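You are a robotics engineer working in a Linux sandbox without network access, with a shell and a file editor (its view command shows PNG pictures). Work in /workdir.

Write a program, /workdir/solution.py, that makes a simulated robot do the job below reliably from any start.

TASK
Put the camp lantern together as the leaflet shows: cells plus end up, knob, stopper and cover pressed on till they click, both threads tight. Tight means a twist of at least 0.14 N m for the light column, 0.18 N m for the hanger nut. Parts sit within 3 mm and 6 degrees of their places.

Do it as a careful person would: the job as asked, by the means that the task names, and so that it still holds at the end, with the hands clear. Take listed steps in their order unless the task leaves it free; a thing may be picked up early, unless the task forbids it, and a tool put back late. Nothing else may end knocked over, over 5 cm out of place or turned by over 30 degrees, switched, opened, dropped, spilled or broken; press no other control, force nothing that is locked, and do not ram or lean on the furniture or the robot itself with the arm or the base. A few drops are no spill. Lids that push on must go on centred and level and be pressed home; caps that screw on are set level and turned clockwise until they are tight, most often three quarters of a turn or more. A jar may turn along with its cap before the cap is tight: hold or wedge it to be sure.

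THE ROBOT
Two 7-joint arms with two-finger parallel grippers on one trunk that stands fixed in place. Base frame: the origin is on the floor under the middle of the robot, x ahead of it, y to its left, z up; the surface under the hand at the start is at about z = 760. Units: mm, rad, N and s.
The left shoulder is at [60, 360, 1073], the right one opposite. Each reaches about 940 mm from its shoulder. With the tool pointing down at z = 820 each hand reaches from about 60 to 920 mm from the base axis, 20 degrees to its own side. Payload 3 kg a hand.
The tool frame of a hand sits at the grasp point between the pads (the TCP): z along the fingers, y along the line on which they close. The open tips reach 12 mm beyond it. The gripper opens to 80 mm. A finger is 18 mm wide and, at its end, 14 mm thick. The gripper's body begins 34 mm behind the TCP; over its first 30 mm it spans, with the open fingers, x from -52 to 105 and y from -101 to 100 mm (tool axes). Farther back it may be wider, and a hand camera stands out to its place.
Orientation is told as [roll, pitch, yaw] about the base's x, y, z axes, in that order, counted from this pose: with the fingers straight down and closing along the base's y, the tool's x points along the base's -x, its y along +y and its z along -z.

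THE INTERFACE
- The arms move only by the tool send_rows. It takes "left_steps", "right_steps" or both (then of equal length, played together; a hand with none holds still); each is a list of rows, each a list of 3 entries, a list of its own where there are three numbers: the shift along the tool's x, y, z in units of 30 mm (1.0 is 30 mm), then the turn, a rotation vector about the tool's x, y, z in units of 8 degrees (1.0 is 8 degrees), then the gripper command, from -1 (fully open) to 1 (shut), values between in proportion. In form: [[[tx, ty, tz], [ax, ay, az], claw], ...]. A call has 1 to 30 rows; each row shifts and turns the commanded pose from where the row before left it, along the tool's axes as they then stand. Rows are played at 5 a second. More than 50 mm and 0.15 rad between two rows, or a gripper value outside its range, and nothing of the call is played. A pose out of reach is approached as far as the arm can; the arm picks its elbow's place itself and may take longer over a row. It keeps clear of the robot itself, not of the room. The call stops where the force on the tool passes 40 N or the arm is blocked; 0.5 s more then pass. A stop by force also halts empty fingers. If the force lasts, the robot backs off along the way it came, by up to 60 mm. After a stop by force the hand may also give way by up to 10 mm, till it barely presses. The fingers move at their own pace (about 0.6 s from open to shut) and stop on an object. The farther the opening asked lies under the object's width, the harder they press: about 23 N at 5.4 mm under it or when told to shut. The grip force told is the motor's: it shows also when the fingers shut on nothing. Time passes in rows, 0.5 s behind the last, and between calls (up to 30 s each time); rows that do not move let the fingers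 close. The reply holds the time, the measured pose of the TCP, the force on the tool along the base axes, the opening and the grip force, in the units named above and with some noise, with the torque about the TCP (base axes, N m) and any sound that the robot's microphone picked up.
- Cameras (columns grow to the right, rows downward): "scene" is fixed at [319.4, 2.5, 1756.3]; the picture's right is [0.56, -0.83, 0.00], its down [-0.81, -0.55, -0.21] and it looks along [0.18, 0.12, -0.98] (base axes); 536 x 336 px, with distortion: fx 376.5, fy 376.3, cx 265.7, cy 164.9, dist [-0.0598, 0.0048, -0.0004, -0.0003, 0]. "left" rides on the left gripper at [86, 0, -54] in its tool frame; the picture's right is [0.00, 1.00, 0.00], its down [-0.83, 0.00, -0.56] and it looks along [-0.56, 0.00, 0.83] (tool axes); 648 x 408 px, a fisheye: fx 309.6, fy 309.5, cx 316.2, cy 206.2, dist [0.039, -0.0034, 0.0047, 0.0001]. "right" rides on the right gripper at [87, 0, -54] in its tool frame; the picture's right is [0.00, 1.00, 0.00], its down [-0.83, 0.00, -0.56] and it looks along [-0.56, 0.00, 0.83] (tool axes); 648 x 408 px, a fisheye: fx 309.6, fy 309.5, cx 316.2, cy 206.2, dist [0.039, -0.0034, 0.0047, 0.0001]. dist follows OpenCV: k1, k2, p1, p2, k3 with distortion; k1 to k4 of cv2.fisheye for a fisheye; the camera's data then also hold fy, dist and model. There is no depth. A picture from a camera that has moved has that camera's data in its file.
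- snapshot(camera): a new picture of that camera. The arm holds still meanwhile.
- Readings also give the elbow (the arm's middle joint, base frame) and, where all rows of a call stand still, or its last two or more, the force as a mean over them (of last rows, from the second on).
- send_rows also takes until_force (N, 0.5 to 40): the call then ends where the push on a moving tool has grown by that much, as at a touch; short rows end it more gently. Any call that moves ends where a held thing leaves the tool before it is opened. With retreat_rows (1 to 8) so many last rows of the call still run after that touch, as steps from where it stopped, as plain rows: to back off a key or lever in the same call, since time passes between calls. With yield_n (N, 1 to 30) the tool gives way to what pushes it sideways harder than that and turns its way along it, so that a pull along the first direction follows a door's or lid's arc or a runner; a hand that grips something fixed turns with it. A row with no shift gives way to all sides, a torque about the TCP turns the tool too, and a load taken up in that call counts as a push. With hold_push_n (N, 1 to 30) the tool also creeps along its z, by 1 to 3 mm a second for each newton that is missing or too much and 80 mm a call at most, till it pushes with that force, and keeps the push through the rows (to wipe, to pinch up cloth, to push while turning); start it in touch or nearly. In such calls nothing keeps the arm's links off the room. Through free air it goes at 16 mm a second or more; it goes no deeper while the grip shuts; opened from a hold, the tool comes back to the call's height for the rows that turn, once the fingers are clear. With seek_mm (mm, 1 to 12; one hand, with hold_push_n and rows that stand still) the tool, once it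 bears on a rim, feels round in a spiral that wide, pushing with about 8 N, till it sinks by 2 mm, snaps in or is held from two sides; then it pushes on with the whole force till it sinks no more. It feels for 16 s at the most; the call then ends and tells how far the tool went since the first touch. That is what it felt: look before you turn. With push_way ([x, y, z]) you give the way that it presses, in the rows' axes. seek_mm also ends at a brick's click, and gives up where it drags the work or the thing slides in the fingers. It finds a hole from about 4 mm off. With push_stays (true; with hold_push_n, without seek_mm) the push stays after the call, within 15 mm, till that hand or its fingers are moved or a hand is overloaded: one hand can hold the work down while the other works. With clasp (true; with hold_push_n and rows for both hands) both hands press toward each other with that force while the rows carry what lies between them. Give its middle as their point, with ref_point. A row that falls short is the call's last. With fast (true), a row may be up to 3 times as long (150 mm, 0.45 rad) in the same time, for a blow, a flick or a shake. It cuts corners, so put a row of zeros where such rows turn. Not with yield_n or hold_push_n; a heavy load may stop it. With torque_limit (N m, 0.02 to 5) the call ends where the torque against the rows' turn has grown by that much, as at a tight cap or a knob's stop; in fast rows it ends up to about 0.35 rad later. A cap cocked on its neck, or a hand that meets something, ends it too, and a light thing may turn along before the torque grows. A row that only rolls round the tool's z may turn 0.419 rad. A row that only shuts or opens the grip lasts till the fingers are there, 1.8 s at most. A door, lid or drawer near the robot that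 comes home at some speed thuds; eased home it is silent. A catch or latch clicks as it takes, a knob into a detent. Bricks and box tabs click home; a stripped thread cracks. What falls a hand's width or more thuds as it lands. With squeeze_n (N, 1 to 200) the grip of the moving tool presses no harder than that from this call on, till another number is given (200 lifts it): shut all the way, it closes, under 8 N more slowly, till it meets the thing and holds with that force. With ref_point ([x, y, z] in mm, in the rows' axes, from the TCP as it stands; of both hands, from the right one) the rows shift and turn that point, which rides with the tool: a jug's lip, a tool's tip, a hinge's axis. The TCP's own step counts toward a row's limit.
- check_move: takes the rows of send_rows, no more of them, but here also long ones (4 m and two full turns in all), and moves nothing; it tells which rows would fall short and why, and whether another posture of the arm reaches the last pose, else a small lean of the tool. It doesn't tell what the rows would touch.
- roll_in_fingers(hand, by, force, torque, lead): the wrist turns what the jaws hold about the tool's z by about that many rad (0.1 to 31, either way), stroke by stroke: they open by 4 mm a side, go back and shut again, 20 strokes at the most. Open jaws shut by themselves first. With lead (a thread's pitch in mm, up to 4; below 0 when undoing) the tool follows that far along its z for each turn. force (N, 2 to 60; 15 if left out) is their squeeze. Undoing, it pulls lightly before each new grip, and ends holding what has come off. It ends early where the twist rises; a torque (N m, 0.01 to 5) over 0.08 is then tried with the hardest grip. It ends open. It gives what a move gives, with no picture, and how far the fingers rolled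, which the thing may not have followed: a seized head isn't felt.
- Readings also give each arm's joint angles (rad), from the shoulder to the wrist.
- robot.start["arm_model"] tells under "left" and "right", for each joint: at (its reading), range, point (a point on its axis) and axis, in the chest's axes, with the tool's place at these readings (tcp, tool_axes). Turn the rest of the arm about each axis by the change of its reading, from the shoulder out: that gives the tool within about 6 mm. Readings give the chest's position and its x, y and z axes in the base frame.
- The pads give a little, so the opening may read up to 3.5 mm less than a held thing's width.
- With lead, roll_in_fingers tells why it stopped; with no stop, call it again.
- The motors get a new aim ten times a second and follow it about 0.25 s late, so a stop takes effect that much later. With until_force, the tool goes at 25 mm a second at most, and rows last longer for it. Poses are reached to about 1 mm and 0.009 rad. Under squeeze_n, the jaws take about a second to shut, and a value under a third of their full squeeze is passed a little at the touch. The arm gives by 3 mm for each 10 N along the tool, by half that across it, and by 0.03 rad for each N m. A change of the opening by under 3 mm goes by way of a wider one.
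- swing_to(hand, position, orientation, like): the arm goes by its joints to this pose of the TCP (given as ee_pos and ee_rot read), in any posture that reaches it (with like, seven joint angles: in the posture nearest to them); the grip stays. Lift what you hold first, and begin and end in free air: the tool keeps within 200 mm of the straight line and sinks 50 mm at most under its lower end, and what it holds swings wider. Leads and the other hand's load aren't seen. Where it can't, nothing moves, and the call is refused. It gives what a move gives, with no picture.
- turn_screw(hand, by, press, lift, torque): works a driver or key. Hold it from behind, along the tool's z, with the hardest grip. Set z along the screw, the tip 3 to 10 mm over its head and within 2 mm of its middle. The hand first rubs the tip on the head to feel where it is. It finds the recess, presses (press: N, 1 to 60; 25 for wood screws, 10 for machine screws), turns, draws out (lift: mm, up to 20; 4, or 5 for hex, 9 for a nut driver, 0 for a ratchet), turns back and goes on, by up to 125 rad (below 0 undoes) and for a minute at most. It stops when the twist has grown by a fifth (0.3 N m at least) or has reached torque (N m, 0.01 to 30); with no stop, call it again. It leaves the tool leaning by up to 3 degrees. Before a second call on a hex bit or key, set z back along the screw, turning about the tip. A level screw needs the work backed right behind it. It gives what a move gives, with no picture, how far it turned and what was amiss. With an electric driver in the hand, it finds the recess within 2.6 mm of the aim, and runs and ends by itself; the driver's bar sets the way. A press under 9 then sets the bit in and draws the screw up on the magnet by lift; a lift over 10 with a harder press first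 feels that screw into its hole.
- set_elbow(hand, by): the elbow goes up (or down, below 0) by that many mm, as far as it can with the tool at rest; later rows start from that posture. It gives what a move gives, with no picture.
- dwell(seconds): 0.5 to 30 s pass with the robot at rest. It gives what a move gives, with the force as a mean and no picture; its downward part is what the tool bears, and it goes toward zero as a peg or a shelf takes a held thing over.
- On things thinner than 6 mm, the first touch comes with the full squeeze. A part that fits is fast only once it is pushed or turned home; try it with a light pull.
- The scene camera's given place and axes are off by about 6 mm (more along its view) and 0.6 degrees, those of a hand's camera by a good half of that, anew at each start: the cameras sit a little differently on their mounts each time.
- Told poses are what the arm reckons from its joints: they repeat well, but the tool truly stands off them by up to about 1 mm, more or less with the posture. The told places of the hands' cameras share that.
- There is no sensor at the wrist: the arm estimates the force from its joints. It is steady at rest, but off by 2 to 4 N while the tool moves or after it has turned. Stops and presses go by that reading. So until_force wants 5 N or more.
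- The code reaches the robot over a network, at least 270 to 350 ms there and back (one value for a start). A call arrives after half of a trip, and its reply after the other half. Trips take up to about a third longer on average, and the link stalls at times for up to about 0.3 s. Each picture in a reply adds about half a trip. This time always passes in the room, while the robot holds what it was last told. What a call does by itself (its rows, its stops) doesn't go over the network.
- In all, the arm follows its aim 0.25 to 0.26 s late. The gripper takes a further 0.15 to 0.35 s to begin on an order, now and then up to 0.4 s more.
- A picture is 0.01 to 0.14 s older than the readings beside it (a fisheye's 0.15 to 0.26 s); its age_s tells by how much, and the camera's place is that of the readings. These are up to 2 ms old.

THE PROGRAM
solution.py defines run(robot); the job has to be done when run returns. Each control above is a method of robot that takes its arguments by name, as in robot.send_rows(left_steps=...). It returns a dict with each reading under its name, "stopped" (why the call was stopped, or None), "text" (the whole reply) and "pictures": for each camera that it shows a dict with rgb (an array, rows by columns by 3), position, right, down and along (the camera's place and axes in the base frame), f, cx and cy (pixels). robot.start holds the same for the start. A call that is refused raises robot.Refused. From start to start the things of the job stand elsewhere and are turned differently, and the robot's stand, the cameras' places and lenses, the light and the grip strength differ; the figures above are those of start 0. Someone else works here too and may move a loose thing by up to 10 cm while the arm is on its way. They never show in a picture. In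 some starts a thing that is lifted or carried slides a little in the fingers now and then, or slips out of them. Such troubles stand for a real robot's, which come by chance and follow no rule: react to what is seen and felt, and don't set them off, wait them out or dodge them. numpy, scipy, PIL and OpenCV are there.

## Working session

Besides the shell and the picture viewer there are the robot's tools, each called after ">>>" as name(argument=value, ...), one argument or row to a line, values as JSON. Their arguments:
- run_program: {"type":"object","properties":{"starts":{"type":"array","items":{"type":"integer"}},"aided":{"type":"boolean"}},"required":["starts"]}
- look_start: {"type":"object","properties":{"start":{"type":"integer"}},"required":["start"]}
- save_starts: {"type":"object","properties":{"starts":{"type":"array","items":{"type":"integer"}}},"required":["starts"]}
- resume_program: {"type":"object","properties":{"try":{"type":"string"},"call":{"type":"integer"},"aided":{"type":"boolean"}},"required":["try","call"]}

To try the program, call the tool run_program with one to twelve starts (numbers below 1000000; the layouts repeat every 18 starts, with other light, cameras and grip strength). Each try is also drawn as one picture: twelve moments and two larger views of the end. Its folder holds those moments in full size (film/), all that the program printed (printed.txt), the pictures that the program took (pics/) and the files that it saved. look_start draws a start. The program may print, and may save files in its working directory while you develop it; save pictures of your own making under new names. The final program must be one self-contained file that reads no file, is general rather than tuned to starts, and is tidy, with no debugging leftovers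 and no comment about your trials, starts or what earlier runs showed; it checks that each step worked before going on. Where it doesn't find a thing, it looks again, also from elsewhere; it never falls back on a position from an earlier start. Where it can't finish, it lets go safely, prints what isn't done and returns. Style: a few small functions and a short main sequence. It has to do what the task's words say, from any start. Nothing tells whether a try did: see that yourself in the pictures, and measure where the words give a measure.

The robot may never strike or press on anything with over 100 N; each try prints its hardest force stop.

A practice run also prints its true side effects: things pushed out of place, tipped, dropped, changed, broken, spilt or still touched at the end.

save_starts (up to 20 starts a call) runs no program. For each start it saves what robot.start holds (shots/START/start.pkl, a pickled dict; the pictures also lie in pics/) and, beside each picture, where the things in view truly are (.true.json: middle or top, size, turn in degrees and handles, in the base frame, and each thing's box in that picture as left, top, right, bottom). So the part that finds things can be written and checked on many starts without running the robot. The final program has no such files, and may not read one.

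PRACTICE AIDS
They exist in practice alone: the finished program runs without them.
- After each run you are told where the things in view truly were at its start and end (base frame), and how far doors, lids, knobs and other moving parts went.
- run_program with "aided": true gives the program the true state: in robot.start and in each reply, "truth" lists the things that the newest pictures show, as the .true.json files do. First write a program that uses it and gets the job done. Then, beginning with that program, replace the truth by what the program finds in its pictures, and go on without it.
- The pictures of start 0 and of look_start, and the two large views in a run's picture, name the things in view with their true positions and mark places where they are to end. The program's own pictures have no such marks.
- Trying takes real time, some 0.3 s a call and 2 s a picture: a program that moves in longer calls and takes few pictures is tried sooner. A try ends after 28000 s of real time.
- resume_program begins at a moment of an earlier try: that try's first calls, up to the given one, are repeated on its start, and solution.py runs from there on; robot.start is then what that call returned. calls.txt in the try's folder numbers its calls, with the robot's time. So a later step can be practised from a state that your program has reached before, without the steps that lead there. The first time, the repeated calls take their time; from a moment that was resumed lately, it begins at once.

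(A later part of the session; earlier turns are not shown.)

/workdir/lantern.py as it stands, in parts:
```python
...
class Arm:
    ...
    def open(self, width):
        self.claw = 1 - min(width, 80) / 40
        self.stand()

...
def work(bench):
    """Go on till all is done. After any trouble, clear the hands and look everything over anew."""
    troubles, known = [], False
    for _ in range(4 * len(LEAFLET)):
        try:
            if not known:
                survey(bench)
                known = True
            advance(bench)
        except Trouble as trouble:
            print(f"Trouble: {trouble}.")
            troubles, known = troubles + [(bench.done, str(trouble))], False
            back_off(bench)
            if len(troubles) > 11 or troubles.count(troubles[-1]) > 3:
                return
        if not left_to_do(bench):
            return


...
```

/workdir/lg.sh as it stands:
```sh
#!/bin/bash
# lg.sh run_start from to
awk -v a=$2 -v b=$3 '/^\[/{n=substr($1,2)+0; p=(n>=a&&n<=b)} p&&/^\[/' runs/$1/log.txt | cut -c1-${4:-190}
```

```bash
cd /workdir && for r in 040 041 042 043 044 045 046 047 048 049 050 051 052 053 054 055 056; do n=$(ls -d runs/${r}_* 2>/dev/null | wc -l); echo "$r n=$n $(cat runs/${r}_*/printed.txt 2>/dev/null | grep -o 'Trouble.*' | sort | uniq -c | sort -rn | tr -s ' ' | sed 's/Trouble: //' | tr '\n' ';' | cut -c1-600)"; done; echo; for r in 053 054 055 056; do for d in runs/${r}_*; do echo "$d: $(grep -E 'hold stopper' $d/log.txt | head -2 | sed -E 's/.*moved (\[[^]]*\]) turn (\[[^]]*\]) sup ([0-9.]*).*tilt ([0-9]*)/\1 \2 \3 t\4/' | tr '\n' '|') $(grep -c 'stopper does not click' $d/log.txt)"; done; done
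```

```text
040 n=1 
041 n=1 
042 n=1 
043 n=1 
044 n=1 
045 n=1 
046 n=1 
047 n=4  4 there is no way to fit the column.; 4 the rod is not in the fingers.; 4 the cover does not go in.; 2 there is no way to fit the rod.; 1 the stopper does not click.; 1 the rod does not go in.; 1 the lantern is not where it was seen.; 1 the cell is not in the fingers.;
048 n=1 
049 n=1 
050 n=2 
051 n=1  4 the rod is not where it was seen.; 2 there is no way to fit the rod.; 2 no rod is in sight.;
052 n=12  3 the left hand was stopped on its way.; 2 there is no way to fit the globe.; 2 the globe has left the fingers.; 2 no cell is in sight.; 1 there is no way to fit the knob.; 1 the roof has left the fingers.; 1 the rod is not where it was seen.; 1 the rod has left the fingers.; 1 the right hand was stopped on its way.; 1 the lantern is not where it was seen.; 1 the globe is not where it was seen.; 1 the fingers found no knob.; 1 the fingers found no cover.; 1 the column has left the fingers.; 1 the cell is not where it was seen.; 1 the cell has left the fingers.;
053 n=1 
054 n=12 
055 n=12  8 the cell has left the fingers.; 6 the rod has left the fingers.; 5 the fingers found no cell.; 4 there is no way to fit the stopper.; 4 there is no way to fit the rod.; 4 the left hand was stopped on its way.; 4 the fingers found no rod.; 4 no globe is in sight.; 3 the globe has left the fingers.; 2 the nut does not go in.; 2 the cover has left the fingers.; 2 the column has left the fingers.; 1 there is no way to fit the knob.; 1 there is no way to fit the cell.; 1 the stopper has left the fingers.; 1 the roof has left the fingers.; 1 the rod is not where it was seen.; 1 the nut is not whe
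056 n=12  8 there is no way to fit the rod.; 7 the stopper does not click.; 4 there is no way to fit the stopper.; 4 the catch under the knob does not click.; 3 the rod has left the fingers.; 2 the roof has left the fingers.; 2 the nut is not where it was seen.; 2 the cell has left the fingers.; 1 the stopper has left the fingers.; 1 the roof is not where it was seen.; 1 the nut has left the fingers.; 1 the lantern is not where it was seen.; 1 the knob has left the fingers.; 1 the column has left the fingers.;

runs/053_start54:  0
runs/054_start67:  0
runs/054_start68:  0
runs/054_start69:  0
runs/054_start70:  0
runs/054_start71:  0
runs/054_start72:  0
runs/054_start73:  0
runs/054_start75:  0
runs/054_start76:  0
runs/054_start79:  0
runs/054_start80:  0
runs/054_start81:  0
runs/055_start102: [-0.1 -0.  -0.2] [ 0.  -0.1 -0. ] 0.41 t0|[-0.1  0.   0.4] [-0.  0. -0.] 0.41 t0| 0
runs/055_start78: [-1.7 -0.1  0.5] [ 0.  -4.2 -0. ] 0.47 t0|[-0.  -0.1 -0.5] [0.  0.1 0. ] 0.45 t4| 0
runs/055_start85: [-0.  -0.   0.6] [-0.  -0.1  0. ] 0.46 t1|[-0.1  0.1 -0.1] [-0.  -0.1  0. ] 0.47 t0| 0
runs/055_start86: [-0.1  0.  -0.6] [-0.  -0.1  0. ] 0.52 t1|[-0.   0.   0.4] [-0.  -0.1  0. ] 0.50 t1| 0
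runs/055_start87: [-4.4  0.1  1. ] [-0.  -3.9 -0. ] 0.48 t2|[ 3.1  0.  -1.5] [-0.  5.  0.] 0.50 t5| 0
runs/055_start88: [ 0.1  0.  -0.3] [-0.  0.  0.] 0.45 t1|[0.1 0.  0.2] [-0.   0.1  0. ] 0.48 t1| 0
runs/055_start89: [-0.1  0.  -0.8] [-0.  0.  0.] 0.51 t1|[-0.1 -0.   0.4] [-0. -0.  0.] 0.46 t1| 0
runs/055_start90: [ 2.2 -0.  -2.3] [-0.   2.1  0. ] 0.51 t2|[-0.2  0.   0.7] [ 0.   0.2 -0. ] 0.55 t3| 0
runs/055_start93: [-1.6 -0.   1. ] [0. 4. 0.] 0.50 t0|[ 0.   0.1 -0.1] [-0.   0.1  0. ] 0.46 t4| 0
runs/055_start94:  0
runs/055_start97: [-0.3 -0.4 -0.2] [ 0.1 -0.1 -0. ] 0.70 t12|[-0.1  0.  -0.1] [-0.  -0.1  0. ] 0.54 t0| 0
runs/055_start99: [-0.1 -0.1 -1.1] [ 0. -0. -0.] 0.34 t3|[ 0.  -0.1  0.4] [ 0.  0. -0.] 0.39 t3| 0
runs/056_start100: [-0.  -0.  -0.8] [-0.  -0.1  0. ] 0.49 t1|[-0.   0.  -0.2] [-0.  -0.   0.1] 0.47 t0| 0
runs/056_start101: [-0.8 -0.  -1. ] [ 0. -2. -0.] 0.52 t0|[-0.1 -0.  -0.2] [-0.   0.1  0. ] 0.53 t2| 1
runs/056_start103: [-2.  -0.1 -0.4] [ 0.  -5.8 -0. ] 0.40 t0|[ 0.   0.1 -0.7] [-0. -0.  0.] 0.47 t6| 1
runs/056_start104: [ 1.3  0.  -2.6] [-0.   4.1  0. ] 0.54 t0|[ 3.8  0.  -2. ] [-0.   2.9 -0. ] 0.63 t4| 1
runs/056_start105: [-0.1 -0.  -0.9] [-0. -0.  0.] 0.35 t0|[-1.4 -0.   0.7] [ 0. -4.  0.] 0.45 t0| 0
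runs/056_start106: [ 0.1 -0.  -0.9] [-0. -0.  0.] 0.50 t1|[ 1.5 -0.  -1.7] [ 0.  -2.9  0. ] 0.56 t1| 0
runs/056_start110: [-0.3 -0.1 -0.9] [0. 0. 0.] 0.37 t0|[-0.1 -0.2 -0.2] [ 0.  0. -0.] 0.36 t0| 0
runs/056_start111: [-0.1  0.1  0.4] [-0.  -0.1  0. ] 0.53 t0|[-0.1 -0.  -0.5] [ 0.  -0.1 -0. ] 0.49 t0| 0
runs/056_start113: [-0.1 -0.1 -1.6] [ 0.  0. -0.] 0.49 t0|[-0.  -0.   0.4] [-0.   0.1 -0. ] 0.48 t0| 0
runs/056_start114: [-0.2  0.  -0.8] [-0.  -0.1  0. ] 0.46 t0|[-5.9 -0.1  3.1] [ 0. -6.  0.] 0.41 t1| 3
runs/056_start115: [-0.7 -0.2 -0.4] [-0.  -0.2 -0. ] 0.68 t11| 0
runs/056_start123: [-2.8 -0.   0.1] [ 0.  -7.8 -0. ] 0.39 t2|[ 0.  -0.   0.3] [-0.   0.2  0. ] 0.42 t7| 1
```

```bash
cd /workdir && ./lg.sh 056_start101 100 260 | head -70
```

```text
[100 213s]   measure stopper [539.6  69.4 766.1] y46.2 l0.0 moved [-0.1 -0.7  0.1 -0.  -0.  -0.3] ev 0.24 | err [-0.4 -0.6  0.6] yaw -134.0 tilt 0
[103 221s]   feel 9 free short [ 0.  -0.   0.3] F [1.  0.2 1.3]
[108 230s]   hold stopper tip moved [-0.8 -0.  -1. ] turn [ 0. -2. -0.] sup 0.52 w 19.2 | err [-0.9  0.1  0.3] yaw 117.0 tilt 0
[108 230s]   track [716.9  76.4 766.1] y-63.3 l0.3 moved [ 0.  -0.2 -0.5 -0.   0.  -0.1] sup 0.82 | err [-0.3 -0.9  0.1] yaw -63.0 tilt 0
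[110 234s]   feel 9 free short [ 0.1  0.6 -0.6] F [0.  0.5 0.4]
[112 234s]   hold stopper tip moved [-0.1 -0.  -0.2] turn [-0.   0.1  0. ] sup 0.53 w 19.2 | err [-0.4 -0.2  0.3] yaw 117.0 tilt 2
[112 234s]   track [717.   76.3 766.2] y-63.3 l0.3 moved [ 0.1  0.   0.1 -0.   0.   0. ] sup 0.77 | err [-0.3 -1.   0.2] yaw -63.0 tilt 0
[113 237s]   lined [ 0.2  0.1 11.2]
[114 238s]   feel 5 TOUCH short [-0.2 -0.2  5.8] F [ 1.7  1.6 -2.3]
[115 240s]    HEARD snap
[115 240s]   feel 8 free short [-0.3 -0.3  1.3] F [-0.4 -0.1 -1.2]
[116 241s]    HEARD pop
[116 241s]   click False push 2.5
[116 241s] Trouble: the stopper does not click.
[117 245s]    HEARD snap
[119 246s]   hold stopper tip moved [ 0.  -0.   0.7] turn [ 0. -0. -0.] sup 0.18 w 19.2 | err [ 0.3 -0.8  0.4] yaw -134.0 tilt 2
[121 250s]   feel 5 TOUCH short [ 0.2 -1.9 29. ] F [-0.2 -2.9  1.3]
[123 252s]    HEARD pop
[156 308s] stock True 38s cpu
[163 354s]   measure stopper [534.2  69.2 792.5] y44.4 l0.0 moved [-0.1 -0.6 -0.6 -0.  -0.  -0.5] ev 0.25 | err [-0.8 -0.8  0. ] yaw -133.0 tilt 9
[163 354s]   confirm stopper True
[163 354s] === press_home
[166 361s]   track [477.6  97.5 769.4] y45.4 l5.8 moved [-0.6  0.   0.8 -0.  -0.   0.1] sup 0.12 | err [-1.  -0.6  0.6] yaw 46.0 tilt 9
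[168 367s]   feel 9 free short [-0.3  0.3  0.6] F [ 0.5 -0.9  0.1]
[169 369s]   lined [ 0.1 -0.1  0.2]
[181 384s]   click False push 10.0
[187 392s]   track [477.4  97.8 769.4] y45.5 l5.8 moved [ 0.   0.4  0.  -0.  -0.   0.1] sup 0.14 | err [-1.2 -0.3  0.5] yaw 46.0 tilt 9
[187 392s] Trouble: the catch under the knob does not click.
[216 444s] stock True 47s cpu
[223 491s]   measure stopper [533.6  69.3 792.3] y44.5 l0.0 moved [-0.5 -0.1 -0.8 -0.  -0.  -0.8] ev 0.23 | err [-1.4 -0.7 -0.2] yaw -134.0 tilt 9
[223 491s]   confirm stopper True
[223 491s] === press_home
[226 498s]   track [479.1  98.2 768.8] y46.1 l9.3 moved [ 0.1 -0.4 -0.4 -0.  -0.  -0.1] sup 0.82 | err [-0.6 -0.3  0.2] yaw 46.0 tilt 9
[228 503s]   feel 9 free short [ 0.1  0.  -0.9] F [-0.6  0.4  0.8]
[232 510s]   lined [ 1.1 -0.3 -1.3]
[244 524s]   click False push 9.4
[250 532s]   track [478.9  99.  768.7] y45.9 l9.3 moved [ 0.4  0.7  0.  -0.  -0.  -0.2] sup 0.85 | err [ 0.1 -0.6  0.1] yaw 46.0 tilt 9
[250 532s] Trouble: the catch under the knob does not click.
```

```bash
cd /workdir && cat > t42.py <<'E'
import re,glob,numpy as np,collections
tot=collections.Counter()
for f in sorted(glob.glob('runs/05[2356]_*/log.txt')):
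    for l in open(f):
        m=re.match(r'\[(\d+) .*hold (\w+) tip moved \[(.*?)\] turn \[(.*?)\] sup (\S+) w (\S+) (?:\| err \[(.*?)\] yaw \S+ tilt (\d+))?',l)
        if not m: continue
        mv,tn=np.fromstring(m[3],sep=' '),np.fromstring(m[4],sep=' ');tot[m[2]]+=1
        er=np.fromstring(m[7],sep=' ') if m[7] else np.zeros(3)
        if np.abs(mv).max()>1.7 or np.abs(tn).max()>1.7 or np.abs(er).max()>2.2: print(f[5:-8],m[1],m[2],'mv',mv,'tn',tn,'sup',m[5],'err',er,'tilt',m[8])
print(tot)
E
python3 t42.py | sort -k3,3 -s | cut -c1-150
```

```text
Counter({'cell': 290, 'rod': 269, 'stopper': 90, 'knob': 72, 'column': 67, 'globe': 64, 'cover': 62, 'nut': 58, 'roof': 51})
052_start55 182 cell mv [ 0.2 -0.3 -1.2] tn [ 0.1 -1.9 -0. ] sup 0.85 err [1.7 0.6 0.3] tilt 1
052_start59 228 cell mv [-0.8 -0.2 -0. ] tn [-0.  -1.8 -0. ] sup 0.85 err [-0.   0.2 -0.6] tilt 0
052_start61 255 cell mv [ 0.1 -0.1 -0.1] tn [0.2 0.1 0. ] sup 0.74 err [-0.1  0.2 -2.3] tilt 1
052_start61 280 cell mv [-0.1 -0.8  1.9] tn [ 0.5 -0.   0. ] sup 0.80 err [ 0.3 -0.6 -2.5] tilt 1
052_start63 179 cell mv [-1.9 -0.   1.9] tn [-0.  1.  0.] sup 0.78 err [ 2.9 -0.2 -2.1] tilt 0
052_start63 183 cell mv [ 0.3 -0.3 -0.1] tn [0.1 0.2 0. ] sup 0.77 err [ 2.7  0.5 -1.8] tilt 1
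052_start65 218 cell mv [-1.8 -0.   0.7] tn [ 0.2  0.2 -0. ] sup 0.92 err [-0.8 -2.4 -1.5] tilt 1
052_start66 202 cell mv [0.1 0.1 0.1] tn [-0.1  0.   0. ] sup 0.82 err [-0.7 -1.2 -2.4] tilt 0
053_start54 15 cell mv [ 0.1  0.7 -0. ] tn [-0.2  0.2 -0. ] sup 0.34 err [-0.6  0.4 23. ] tilt 1
055_start85 200 cell mv [0.2 0.  0.1] tn [-0.1  0.1  0. ] sup 0.81 err [-1.3  0.5 -2.4] tilt 0
055_start89 204 cell mv [-0.8 -0.4  0. ] tn [ 0.3 -1.8  0. ] sup 0.91 err [ 1.2 -0.2 -0.8] tilt 1
055_start93 293 cell mv [ 9.1 -0.8 -7. ] tn [ 0.3  9.4 -0.1] sup 0.58 err [-5.7 -0.7 -2.9] tilt 1
055_start97 327 cell mv [-1.8  1.   2.5] tn [-0.5 -2.4  0.2] sup 0.82 err [-0.4  0.6 -0.5] tilt 2
055_start99 297 cell mv [ 1.  -0.3  6.5] tn [0.1 0.7 0. ] sup 0.63 err [-0.1  1.1  7.9] tilt 0
055_start99 301 cell mv [ 0.7 -0.4  8.2] tn [0.1 0.4 0. ] sup 0.85 err [-0.4  1.6 -1.1] tilt 1
055_start99 366 cell mv [-4.2  0.2 -4.2] tn [-0.2  0.1  0. ] sup 0.36 err [-5.   0.1 -3.5] tilt 54
056_start100 191 cell mv [1.  0.  5.3] tn [0.1 0.8 0. ] sup 0.58 err [1.3 1.4 8.2] tilt 1
056_start100 195 cell mv [ 1.1 -0.2  8.9] tn [ 0.2  0.8 -0. ] sup 0.77 err [ 1.1  1.8 -0.5] tilt 1
056_start100 203 cell mv [ 0.1 -0.1 -0.2] tn [0.3 0.  0. ] sup 0.68 err [ 1.4  2.5 -1. ] tilt 2
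056_start100 221 cell mv [ 5.7 -0.3 -1.5] tn [ 0.2  4.6 -0. ] sup 0.61 err [ 1.9  4.6 -0. ] tilt 2
056_start100 230 cell mv [-0.4 -0.1 -0.4] tn [ 0.1 -0.3 -0. ] sup 0.50 err [2.2 4.9 0.6] tilt 7
056_start100 236 cell mv [-8.1 -0.4  1.1] tn [ 0.2 -6.7  0. ] sup 0.51 err [ 0.7  0.6 -0.2] tilt 6
056_start103 230 cell mv [0.1 0.5 1.4] tn [-0.2  0.1 -0. ] sup 0.75 err [ 0.3 -0.5 -2.3] tilt 0
056_start103 286 cell mv [ 0.  -0.4  2.2] tn [0.3 0.  0. ] sup 0.90 err [-0.4 -0.4 -2.4] tilt 1
056_start105 238 cell mv [-0.3  0.1 -1.1] tn [-0.   3.4  0.1] sup 0.81 err [-0.3  0.4  0.1] tilt 92
056_start105 264 cell mv [-1.9 -0.1  1.2] tn [ 0.1 -1.8 -0. ] sup 0.86 err [ 0.6  0.2 -0.7] tilt 1
056_start106 261 cell mv [-2.7  0.  -1.2] tn [-0.  -0.9  0.2] sup 0.95 err [3.  0.2 0.2] tilt 90
056_start111 333 cell mv [-2.6  0.1  2.6] tn [-0.  -3.3  0. ] sup 0.90 err [ 1.1 -0.1 -1.1] tilt 0
056_start113 195 cell mv [1.1 0.1 6.2] tn [-0.   0.9  0. ] sup 0.54 err [-0.6 -0.   8.4] tilt 0
056_start113 199 cell mv [0.9 0.2 8.4] tn [-0.2  0.5  0. ] sup 0.78 err [-0.1  0.2 -0.6] tilt 1
056_start114 420 cell mv [-1.6  0.2  2.1] tn [ 0.1  1.2 -0. ] sup 0.93 err [ 2.4  0.6 -3. ] tilt 1
056_start114 424 cell mv [ 0.3 -0.   0.5] tn [ 0.1  0.1 -0. ] sup 0.81 err [ 2.7  0.3 -3.2] tilt 1
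056_start114 433 cell mv [ 0.6 -0.  -0.4] tn [ 0.1  0.4 -0. ] sup 0.84 err [ 2.8  0.7 -2.6] tilt 1
056_start123 358 cell mv [-4.6  0.3  2.6] tn [-0.1  1.5 -0.1] sup 0.35 err [ 3.1  0.8 -4.9] tilt 89
056_start123 384 cell mv [-3.2  0.8  3.8] tn [-0.4 -3.2 -0.1] sup 0.82 err [ 3.1  1.1 -0. ] tilt 1
055_start99 131 column mv [-0.8  0.   0.9] tn [-0.   2.1  0. ] sup 0.70 err [ 3.  -0.  -1.3] tilt 1
056_start103 348 column mv [-1.2 -0.2  2.2] tn [0.1 1.5 0. ] sup 0.69 err [ 0.  -3.  -2.8] tilt 1
055_start88 471 cover mv [0.3 0.7 2.7] tn [-0.2  0.2  4.8] sup 0.83 err [ 0.5 -1.1  0.9] tilt 1
052_start61 483 globe mv [-1.5  0.6  1.8] tn [-0.5  0.5  0. ] sup 0.72 err [ 0.7 -0.3 -2.7] tilt 1
052_start61 487 globe mv [-0.2  0.6 -0.1] tn [-0.3 -0.2 -0. ] sup 0.76 err [ 1.3  0.1 -2.3] tilt 1
055_start89 427 globe mv [-0.9  0.5 -2.2] tn [ 0.1 -1.  -0. ] sup 0.67 err [0.5 0.2 1.4] tilt 1
055_start89 431 globe mv [ 0.1 -0.1  3. ] tn [ 0.3  1.4 -0. ] sup 0.83 err [ 0.9 -1.1 -1.3] tilt 1
052_start58 65 knob mv [-1.1  0.3  0.1] tn [-0.1 -2.9 -0. ] sup 0.75 err [ 0.8 -0.2  0.2] tilt 0
052_start66 79 knob mv [ 0.2 -0.  -1.9] tn [-0.  -0.1 -0. ] sup 0.70 err [0.1 0.9 0.3] tilt 0
052_start74 102 knob mv [ 0.1 -0.1 -0.1] tn [-0. -0.  0.] sup 0.70 err [ 0.6 -2.4 -0.8] tilt 3
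055_start86 82 knob mv [ 1.3 -0.1 -0.1] tn [ 0.  -1.9 -0. ] sup 0.80 err [ 0.7 -0.1  0.2] tilt 1
055_start87 236 knob mv [-3.3  0.5  2.1] tn [-0.1 -1.  -0.1] sup 0.59 err [ 1.9  1.1 -3.1] tilt 0
055_start93 71 knob mv [-1.  -0.3 -1.4] tn [ 0.  -2.8  0. ] sup 0.86 err [ 0.6 -0.5 -1.2] tilt 0
056_start101 84 knob mv [-0.6  0.1 -0.3] tn [-0.  -1.8 -0. ] sup 0.83 err [-1.4 -0.9 -0.3] tilt 0
056_start114 84 knob mv [-0.8  0.1 -0.3] tn [ 0. -2. -0.] sup 0.70 err [ 0.5  0.6 -1. ] tilt 1
056_start123 126 knob mv [ 2.   0.  -2.3] tn [ 0.   5.9 -0. ] sup 0.39 err [-0.9  0.3  0.6] tilt 1
052_start61 663 nut mv [ 1.7  0.2 -1.9] tn [-0. -1.  0.] sup 0.61 err [ 1.  -1.   1.7] tilt 0
052_start63 562 nut mv [ 0.5  0.1 -2. ] tn [-0.  -1.7  0. ] sup 0.55 err [-0.4  0.8  1.7] tilt 0
052_start64 542 nut mv [ 1.9 -0.1 -3. ] tn [-0.  -0.4 -0. ] sup 0.65 err [ 1.6 -0.   3.1] tilt 0
052_start64 546 nut mv [-0.   0.   0.5] tn [-0.  -0.2  0. ] sup 0.65 err [ 1.8 -0.   3. ] tilt 1
052_start66 585 nut mv [ 1.4 -0.3 -3.1] tn [ 0.  -1.5 -0. ] sup 0.59 err [ 1.  -0.4  4.2] tilt 0
052_start66 589 nut mv [ 0.1 -0.1  0.2] tn [-0.   0.4 -0. ] sup 0.57 err [ 0.8 -0.2  4. ] tilt 2
055_start88 804 nut mv [-2.5  0.2 -3.8] tn [-0. -8. -0.] sup 0.26 err [-0.8 -5.  13.6] tilt 126
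055_start88 808 nut mv [-1.6 -0.1 -1.5] tn [ 0. -7.  0.] sup 0.35 err [-1.  -3.8 15.6] tilt 134
055_start88 818 nut mv [-0.  -0.1  0.5] tn [ 0.  -0.1  0. ] sup 0.34 err [-1.5 -2.4 14.8] tilt 134
055_start88 825 nut mv [ 0.   0.  -0.1] tn [-0.  -0.1 -0. ] sup 0.36 err [-1.2 -2.  14.3] tilt 135
055_start88 838 nut mv [-0.2 -0.2  6.8] tn [0. 6. 0.] sup 0.32 err [-0.3 -0.5  7.3] tilt 135
055_start88 1041 nut mv [ 0.  -0.2 -3.6] tn [ 0. -0. -0.] sup 0.28 err [-5.5  2.3 18.5] tilt 136
055_start88 1045 nut mv [-0.  -0.1 -0. ] tn [ 0. -0. -0.] sup 0.28 err [-5.7  1.9 17.9] tilt 137
055_start88 1055 nut mv [-0.1  0.  -0.2] tn [ 0.  -0.1 -0. ] sup 0.32 err [-6.3  1.5 17.4] tilt 134
055_start88 1065 nut mv [-2.4  0.2  0.5] tn [-0.  -9.2 -0. ] sup 0.42 err [-6.6  2.6 16.1] tilt 132
055_start89 772 nut mv [ 2.   0.2 -2. ] tn [-0.  -0.3  0. ] sup 0.62 err [ 0.4 -0.2  3. ] tilt 1
055_start89 776 nut mv [0.  0.2 0.1] tn [-0.  -0.1  0. ] sup 0.54 err [-0.1 -0.1  2.7] tilt 0
055_start97 786 nut mv [ 2.5 -0.  -3. ] tn [-0.  -0.9 -0. ] sup 0.65 err [ 2.5 -1.5  3.2] tilt 1
055_start97 790 nut mv [-0.1  0.2  0. ] tn [-0.   0.1  0. ] sup 0.56 err [ 2.7 -0.8  3.2] tilt 1
055_start97 800 nut mv [-0.1 -0.   0.2] tn [-0.  0. -0.] sup 0.59 err [ 2.  -1.1  3.4] tilt 1
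056_start104 746 nut mv [ 0.2 -0.1 -1.7] tn [ 0.  -0.2 -0. ] sup 0.55 err [1.3 0.5 2.6] tilt 0
056_start105 677 nut mv [-2.8 -0.1 -0.8] tn [ 0.  -9.3  0. ] sup 0.56 err [-0.3  1.5  2.2] tilt 10
056_start106 635 nut mv [ 1.7  0.3 -2. ] tn [-0.  -0.8  0. ] sup 0.62 err [ 0.1 -1.1  2.6] tilt 0
052_start63 481 rod mv [ 2.3 -0.5 -1.1] tn [ 0.1  1.7 -0. ] sup 0.85 err [-2.   1.4  1.3] tilt 0
052_start63 485 rod mv [-2.2  0.1 -0.4] tn [-0.1 -1.6 -0. ] sup 0.88 err [-1.7  1.   1.7] tilt 2
052_start65 458 rod mv [ 0.3 -0.5 -2. ] tn [ 0.2  0.3 -0. ] sup 0.92 err [-0.3 -0.1  1.8] tilt 1
052_start65 488 rod mv [-0.1 -0.4 -2. ] tn [ 0.3 -0.1 -0. ] sup 0.82 err [-0.6 -0.3  1.7] tilt 1
055_start86 742 rod mv [-0.5 -0.5  0.7] tn [ 0.2 -0.9  0.1] sup 0.79 err [2.3 2.7 0.5] tilt 0
055_start86 746 rod mv [-0.6  0.1  0.5] tn [-0.1 -0.8  0. ] sup 0.82 err [2.1 2.9 0.7] tilt 1
055_start86 755 rod mv [-0.5  0.2  0.3] tn [-0.1 -0.6 -0.1] sup 0.74 err [2.4 2.  0.7] tilt 3
055_start86 761 rod mv [ 0.1 -0.1  0.2] tn [ 0.  -0.   0.1] sup 0.69 err [2.4 2.  0.7] tilt 7
055_start86 778 rod mv [-0.  -0.1 -0.2] tn [ 0.1  0.2 -0.1] sup 0.77 err [1.6 2.5 0.3] tilt 7
055_start86 806 rod mv [ 2.  -0.3 -3. ] tn [ 0.2  7.1 -0.4] sup 0.89 err [0.7 1.1 0.4] tilt 7
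055_start89 522 rod mv [ 0.5  0.2 -2. ] tn [-0.2  0.4  0. ] sup 0.89 err [-0.3  0.   1.5] tilt 0
055_start89 603 rod mv [ 1.7 -0.2  1. ] tn [0.1 1.8 0. ] sup 0.80 err [1.  0.4 1.8] tilt 88
055_start89 707 rod mv [ 6.  -0.1 -5.3] tn [ 0.   3.2 -0.1] sup 0.36 err [-2.6 -5.3 -0. ] tilt 2
055_start89 716 rod mv [ 0.3 -0.9  0.1] tn [ 0.3  0.1 -0.2] sup 0.59 err [-0.8 -5.1 -0.2] tilt 2
055_start89 722 rod mv [-6.3 -0.1  5.8] tn [ 0.  -5.5  0.1] sup 0.80 err [-0.2 -1.1  0.9] tilt 2
055_start93 783 rod mv [  9.8   0.7 -14.1] tn [-0.2 10.1  0.3] sup 0.84 err [ 0.4 -1.3  1. ] tilt 170
056_start104 480 rod mv [ 0.4 -0.4 -2. ] tn [ 0.2  0.3 -0. ] sup 0.87 err [1.  0.8 1.9] tilt 0
056_start104 507 rod mv [ 1.2 -0.4 -2.2] tn [0.1 0.9 0. ] sup 0.82 err [-0.7 -0.3  2.7] tilt 0
056_start104 545 rod mv [ 1.4  0.2 -2. ] tn [-0.1  1.   0. ] sup 0.67 err [0.5 0.1 1.8] tilt 1
055_start93 813 roof mv [-0.9  0.1  1. ] tn [-0.1 -0.8  4. ] sup 0.80 err [ 0.1 -0.2  0.8] tilt 0
056_start104 717 roof mv [ 0.  -0.6  0.7] tn [ 0.  -0.2  4.1] sup 0.74 err [ 0.7 -0.3  1.9] tilt 0
052_start54 121 stopper mv [-1.1 -0.   0.1] tn [ 0.   2.1 -0. ] sup 0.59 err [-1.5  1.1 -1.6] tilt 0
052_start57 95 stopper mv [-0.1  0.   0.1] tn [-0.  5.  0.] sup 0.40 err [-0.2 -0.5 -1.3] tilt 0
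052_start59 140 stopper mv [-1.4 -0.1  0. ] tn [ 0. -4.  0.] sup 0.44 err [ 1.4  0.7 -0.8] tilt 0
052_start62 167 stopper mv [ 2.  -0.1 -1.2] tn [ 0.  5. -0.] sup 0.55 err [-0.   1.9  0.8] tilt 0
052_start63 119 stopper mv [-1.1  0.  -0.7] tn [-0.  -3.1  0. ] sup 0.46 err [-1.2  1.5  0.9] tilt 0
052_start63 123 stopper mv [ 2.5 -0.1 -0.9] tn [0. 7. 0.] sup 0.51 err [-1.2  1.   1.5] tilt 3
055_start78 115 stopper mv [-1.7 -0.1  0.5] tn [ 0.  -4.2 -0. ] sup 0.47 err [ 2.4  0.6 -0.6] tilt 0
055_start87 266 stopper mv [-4.4  0.1  1. ] tn [-0.  -3.9 -0. ] sup 0.48 err [ 2.4  0.6 -2.3] tilt 2
055_start87 270 stopper mv [ 3.1  0.  -1.5] tn [-0.  5.  0.] sup 0.50 err [ 0.1  0.5 -1.4] tilt 5
055_start90 160 stopper mv [ 2.2 -0.  -2.3] tn [-0.   2.1  0. ] sup 0.51 err [0.8 0.4 2.4] tilt 2
055_start93 101 stopper mv [-1.6 -0.   1. ] tn [0. 4. 0.] sup 0.50 err [ 0.5 -2.7 -1.9] tilt 0
055_start93 105 stopper mv [ 0.   0.1 -0.1] tn [-0.   0.1  0. ] sup 0.46 err [ 0.8 -2.4 -1.8] tilt 4
056_start101 108 stopper mv [-0.8 -0.  -1. ] tn [ 0. -2. -0.] sup 0.52 err [-0.9  0.1  0.3] tilt 0
056_start103 95 stopper mv [-2.  -0.1 -0.4] tn [ 0.  -5.8 -0. ] sup 0.40 err [ 1.   0.2 -0.5] tilt 0
056_start104 111 stopper mv [ 1.3  0.  -2.6] tn [-0.   4.1  0. ] sup 0.54 err [0.7 0.2 1.8] tilt 0
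056_start104 115 stopper mv [ 3.8  0.  -2. ] tn [-0.   2.9 -0. ] sup 0.63 err [ 3.4 -1.6  2.5] tilt 4
056_start104 135 stopper mv [-3.4 -0.3  0.3] tn [ 0.  -9.1 -0. ] sup 0.48 err [-2.8 -0.7  3.4] tilt 7
056_start104 188 stopper mv [-1.4 -0.   0.8] tn [-0.  -3.9  0. ] sup 0.42 err [ 2.1 -0.3  0.4] tilt 0
056_start105 122 stopper mv [-1.4 -0.   0.7] tn [ 0. -4.  0.] sup 0.45 err [-0.2 -0.2  0.3] tilt 0
056_start106 97 stopper mv [ 1.5 -0.  -1.7] tn [ 0.  -2.9  0. ] sup 0.56 err [-2.1 -0.2  2.8] tilt 1
056_start114 111 stopper mv [-5.9 -0.1  3.1] tn [ 0. -6.  0.] sup 0.41 err [ 5.3 -1.2 -2.9] tilt 1
056_start114 133 stopper mv [ 3.9  0.1 -2. ] tn [-0.  9.  0.] sup 0.46 err [ 2.7 -1.3 -2.1] tilt 6
056_start114 189 stopper mv [-2.3  0.1  1.3] tn [-0. -6. -0.] sup 0.61 err [ 1.  -0.1 -0.6] tilt 0
056_start114 255 stopper mv [-1.4  0.1  0.1] tn [-0.  -3.8 -0. ] sup 0.52 err [ 1.  -0.  -0.4] tilt 1
056_start114 259 stopper mv [-1.1 -0.   0.7] tn [ 0.  -2.8 -0. ] sup 0.53 err [ 1.9  0.1 -1.2] tilt 3
056_start114 334 stopper mv [-1.5  0.1  0.3] tn [-0.  -4.1  0. ] sup 0.53 err [ 0.9  0.8 -0.5] tilt 1
056_start123 155 stopper mv [-2.8 -0.   0.1] tn [ 0.  -7.8 -0. ] sup 0.39 err [ 0.7  0.3 -0.1] tilt 2
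056_start123 240 stopper mv [-5.6  0.2  1.8] tn [-0. -5. -0.] sup 0.38 err [ 4.   0.8 -2.8] tilt 0
056_start123 244 stopper mv [0.  0.1 0.1] tn [-0. -0.  0.] sup 0.40 err [ 4.1  0.8 -4.2] tilt 5
```

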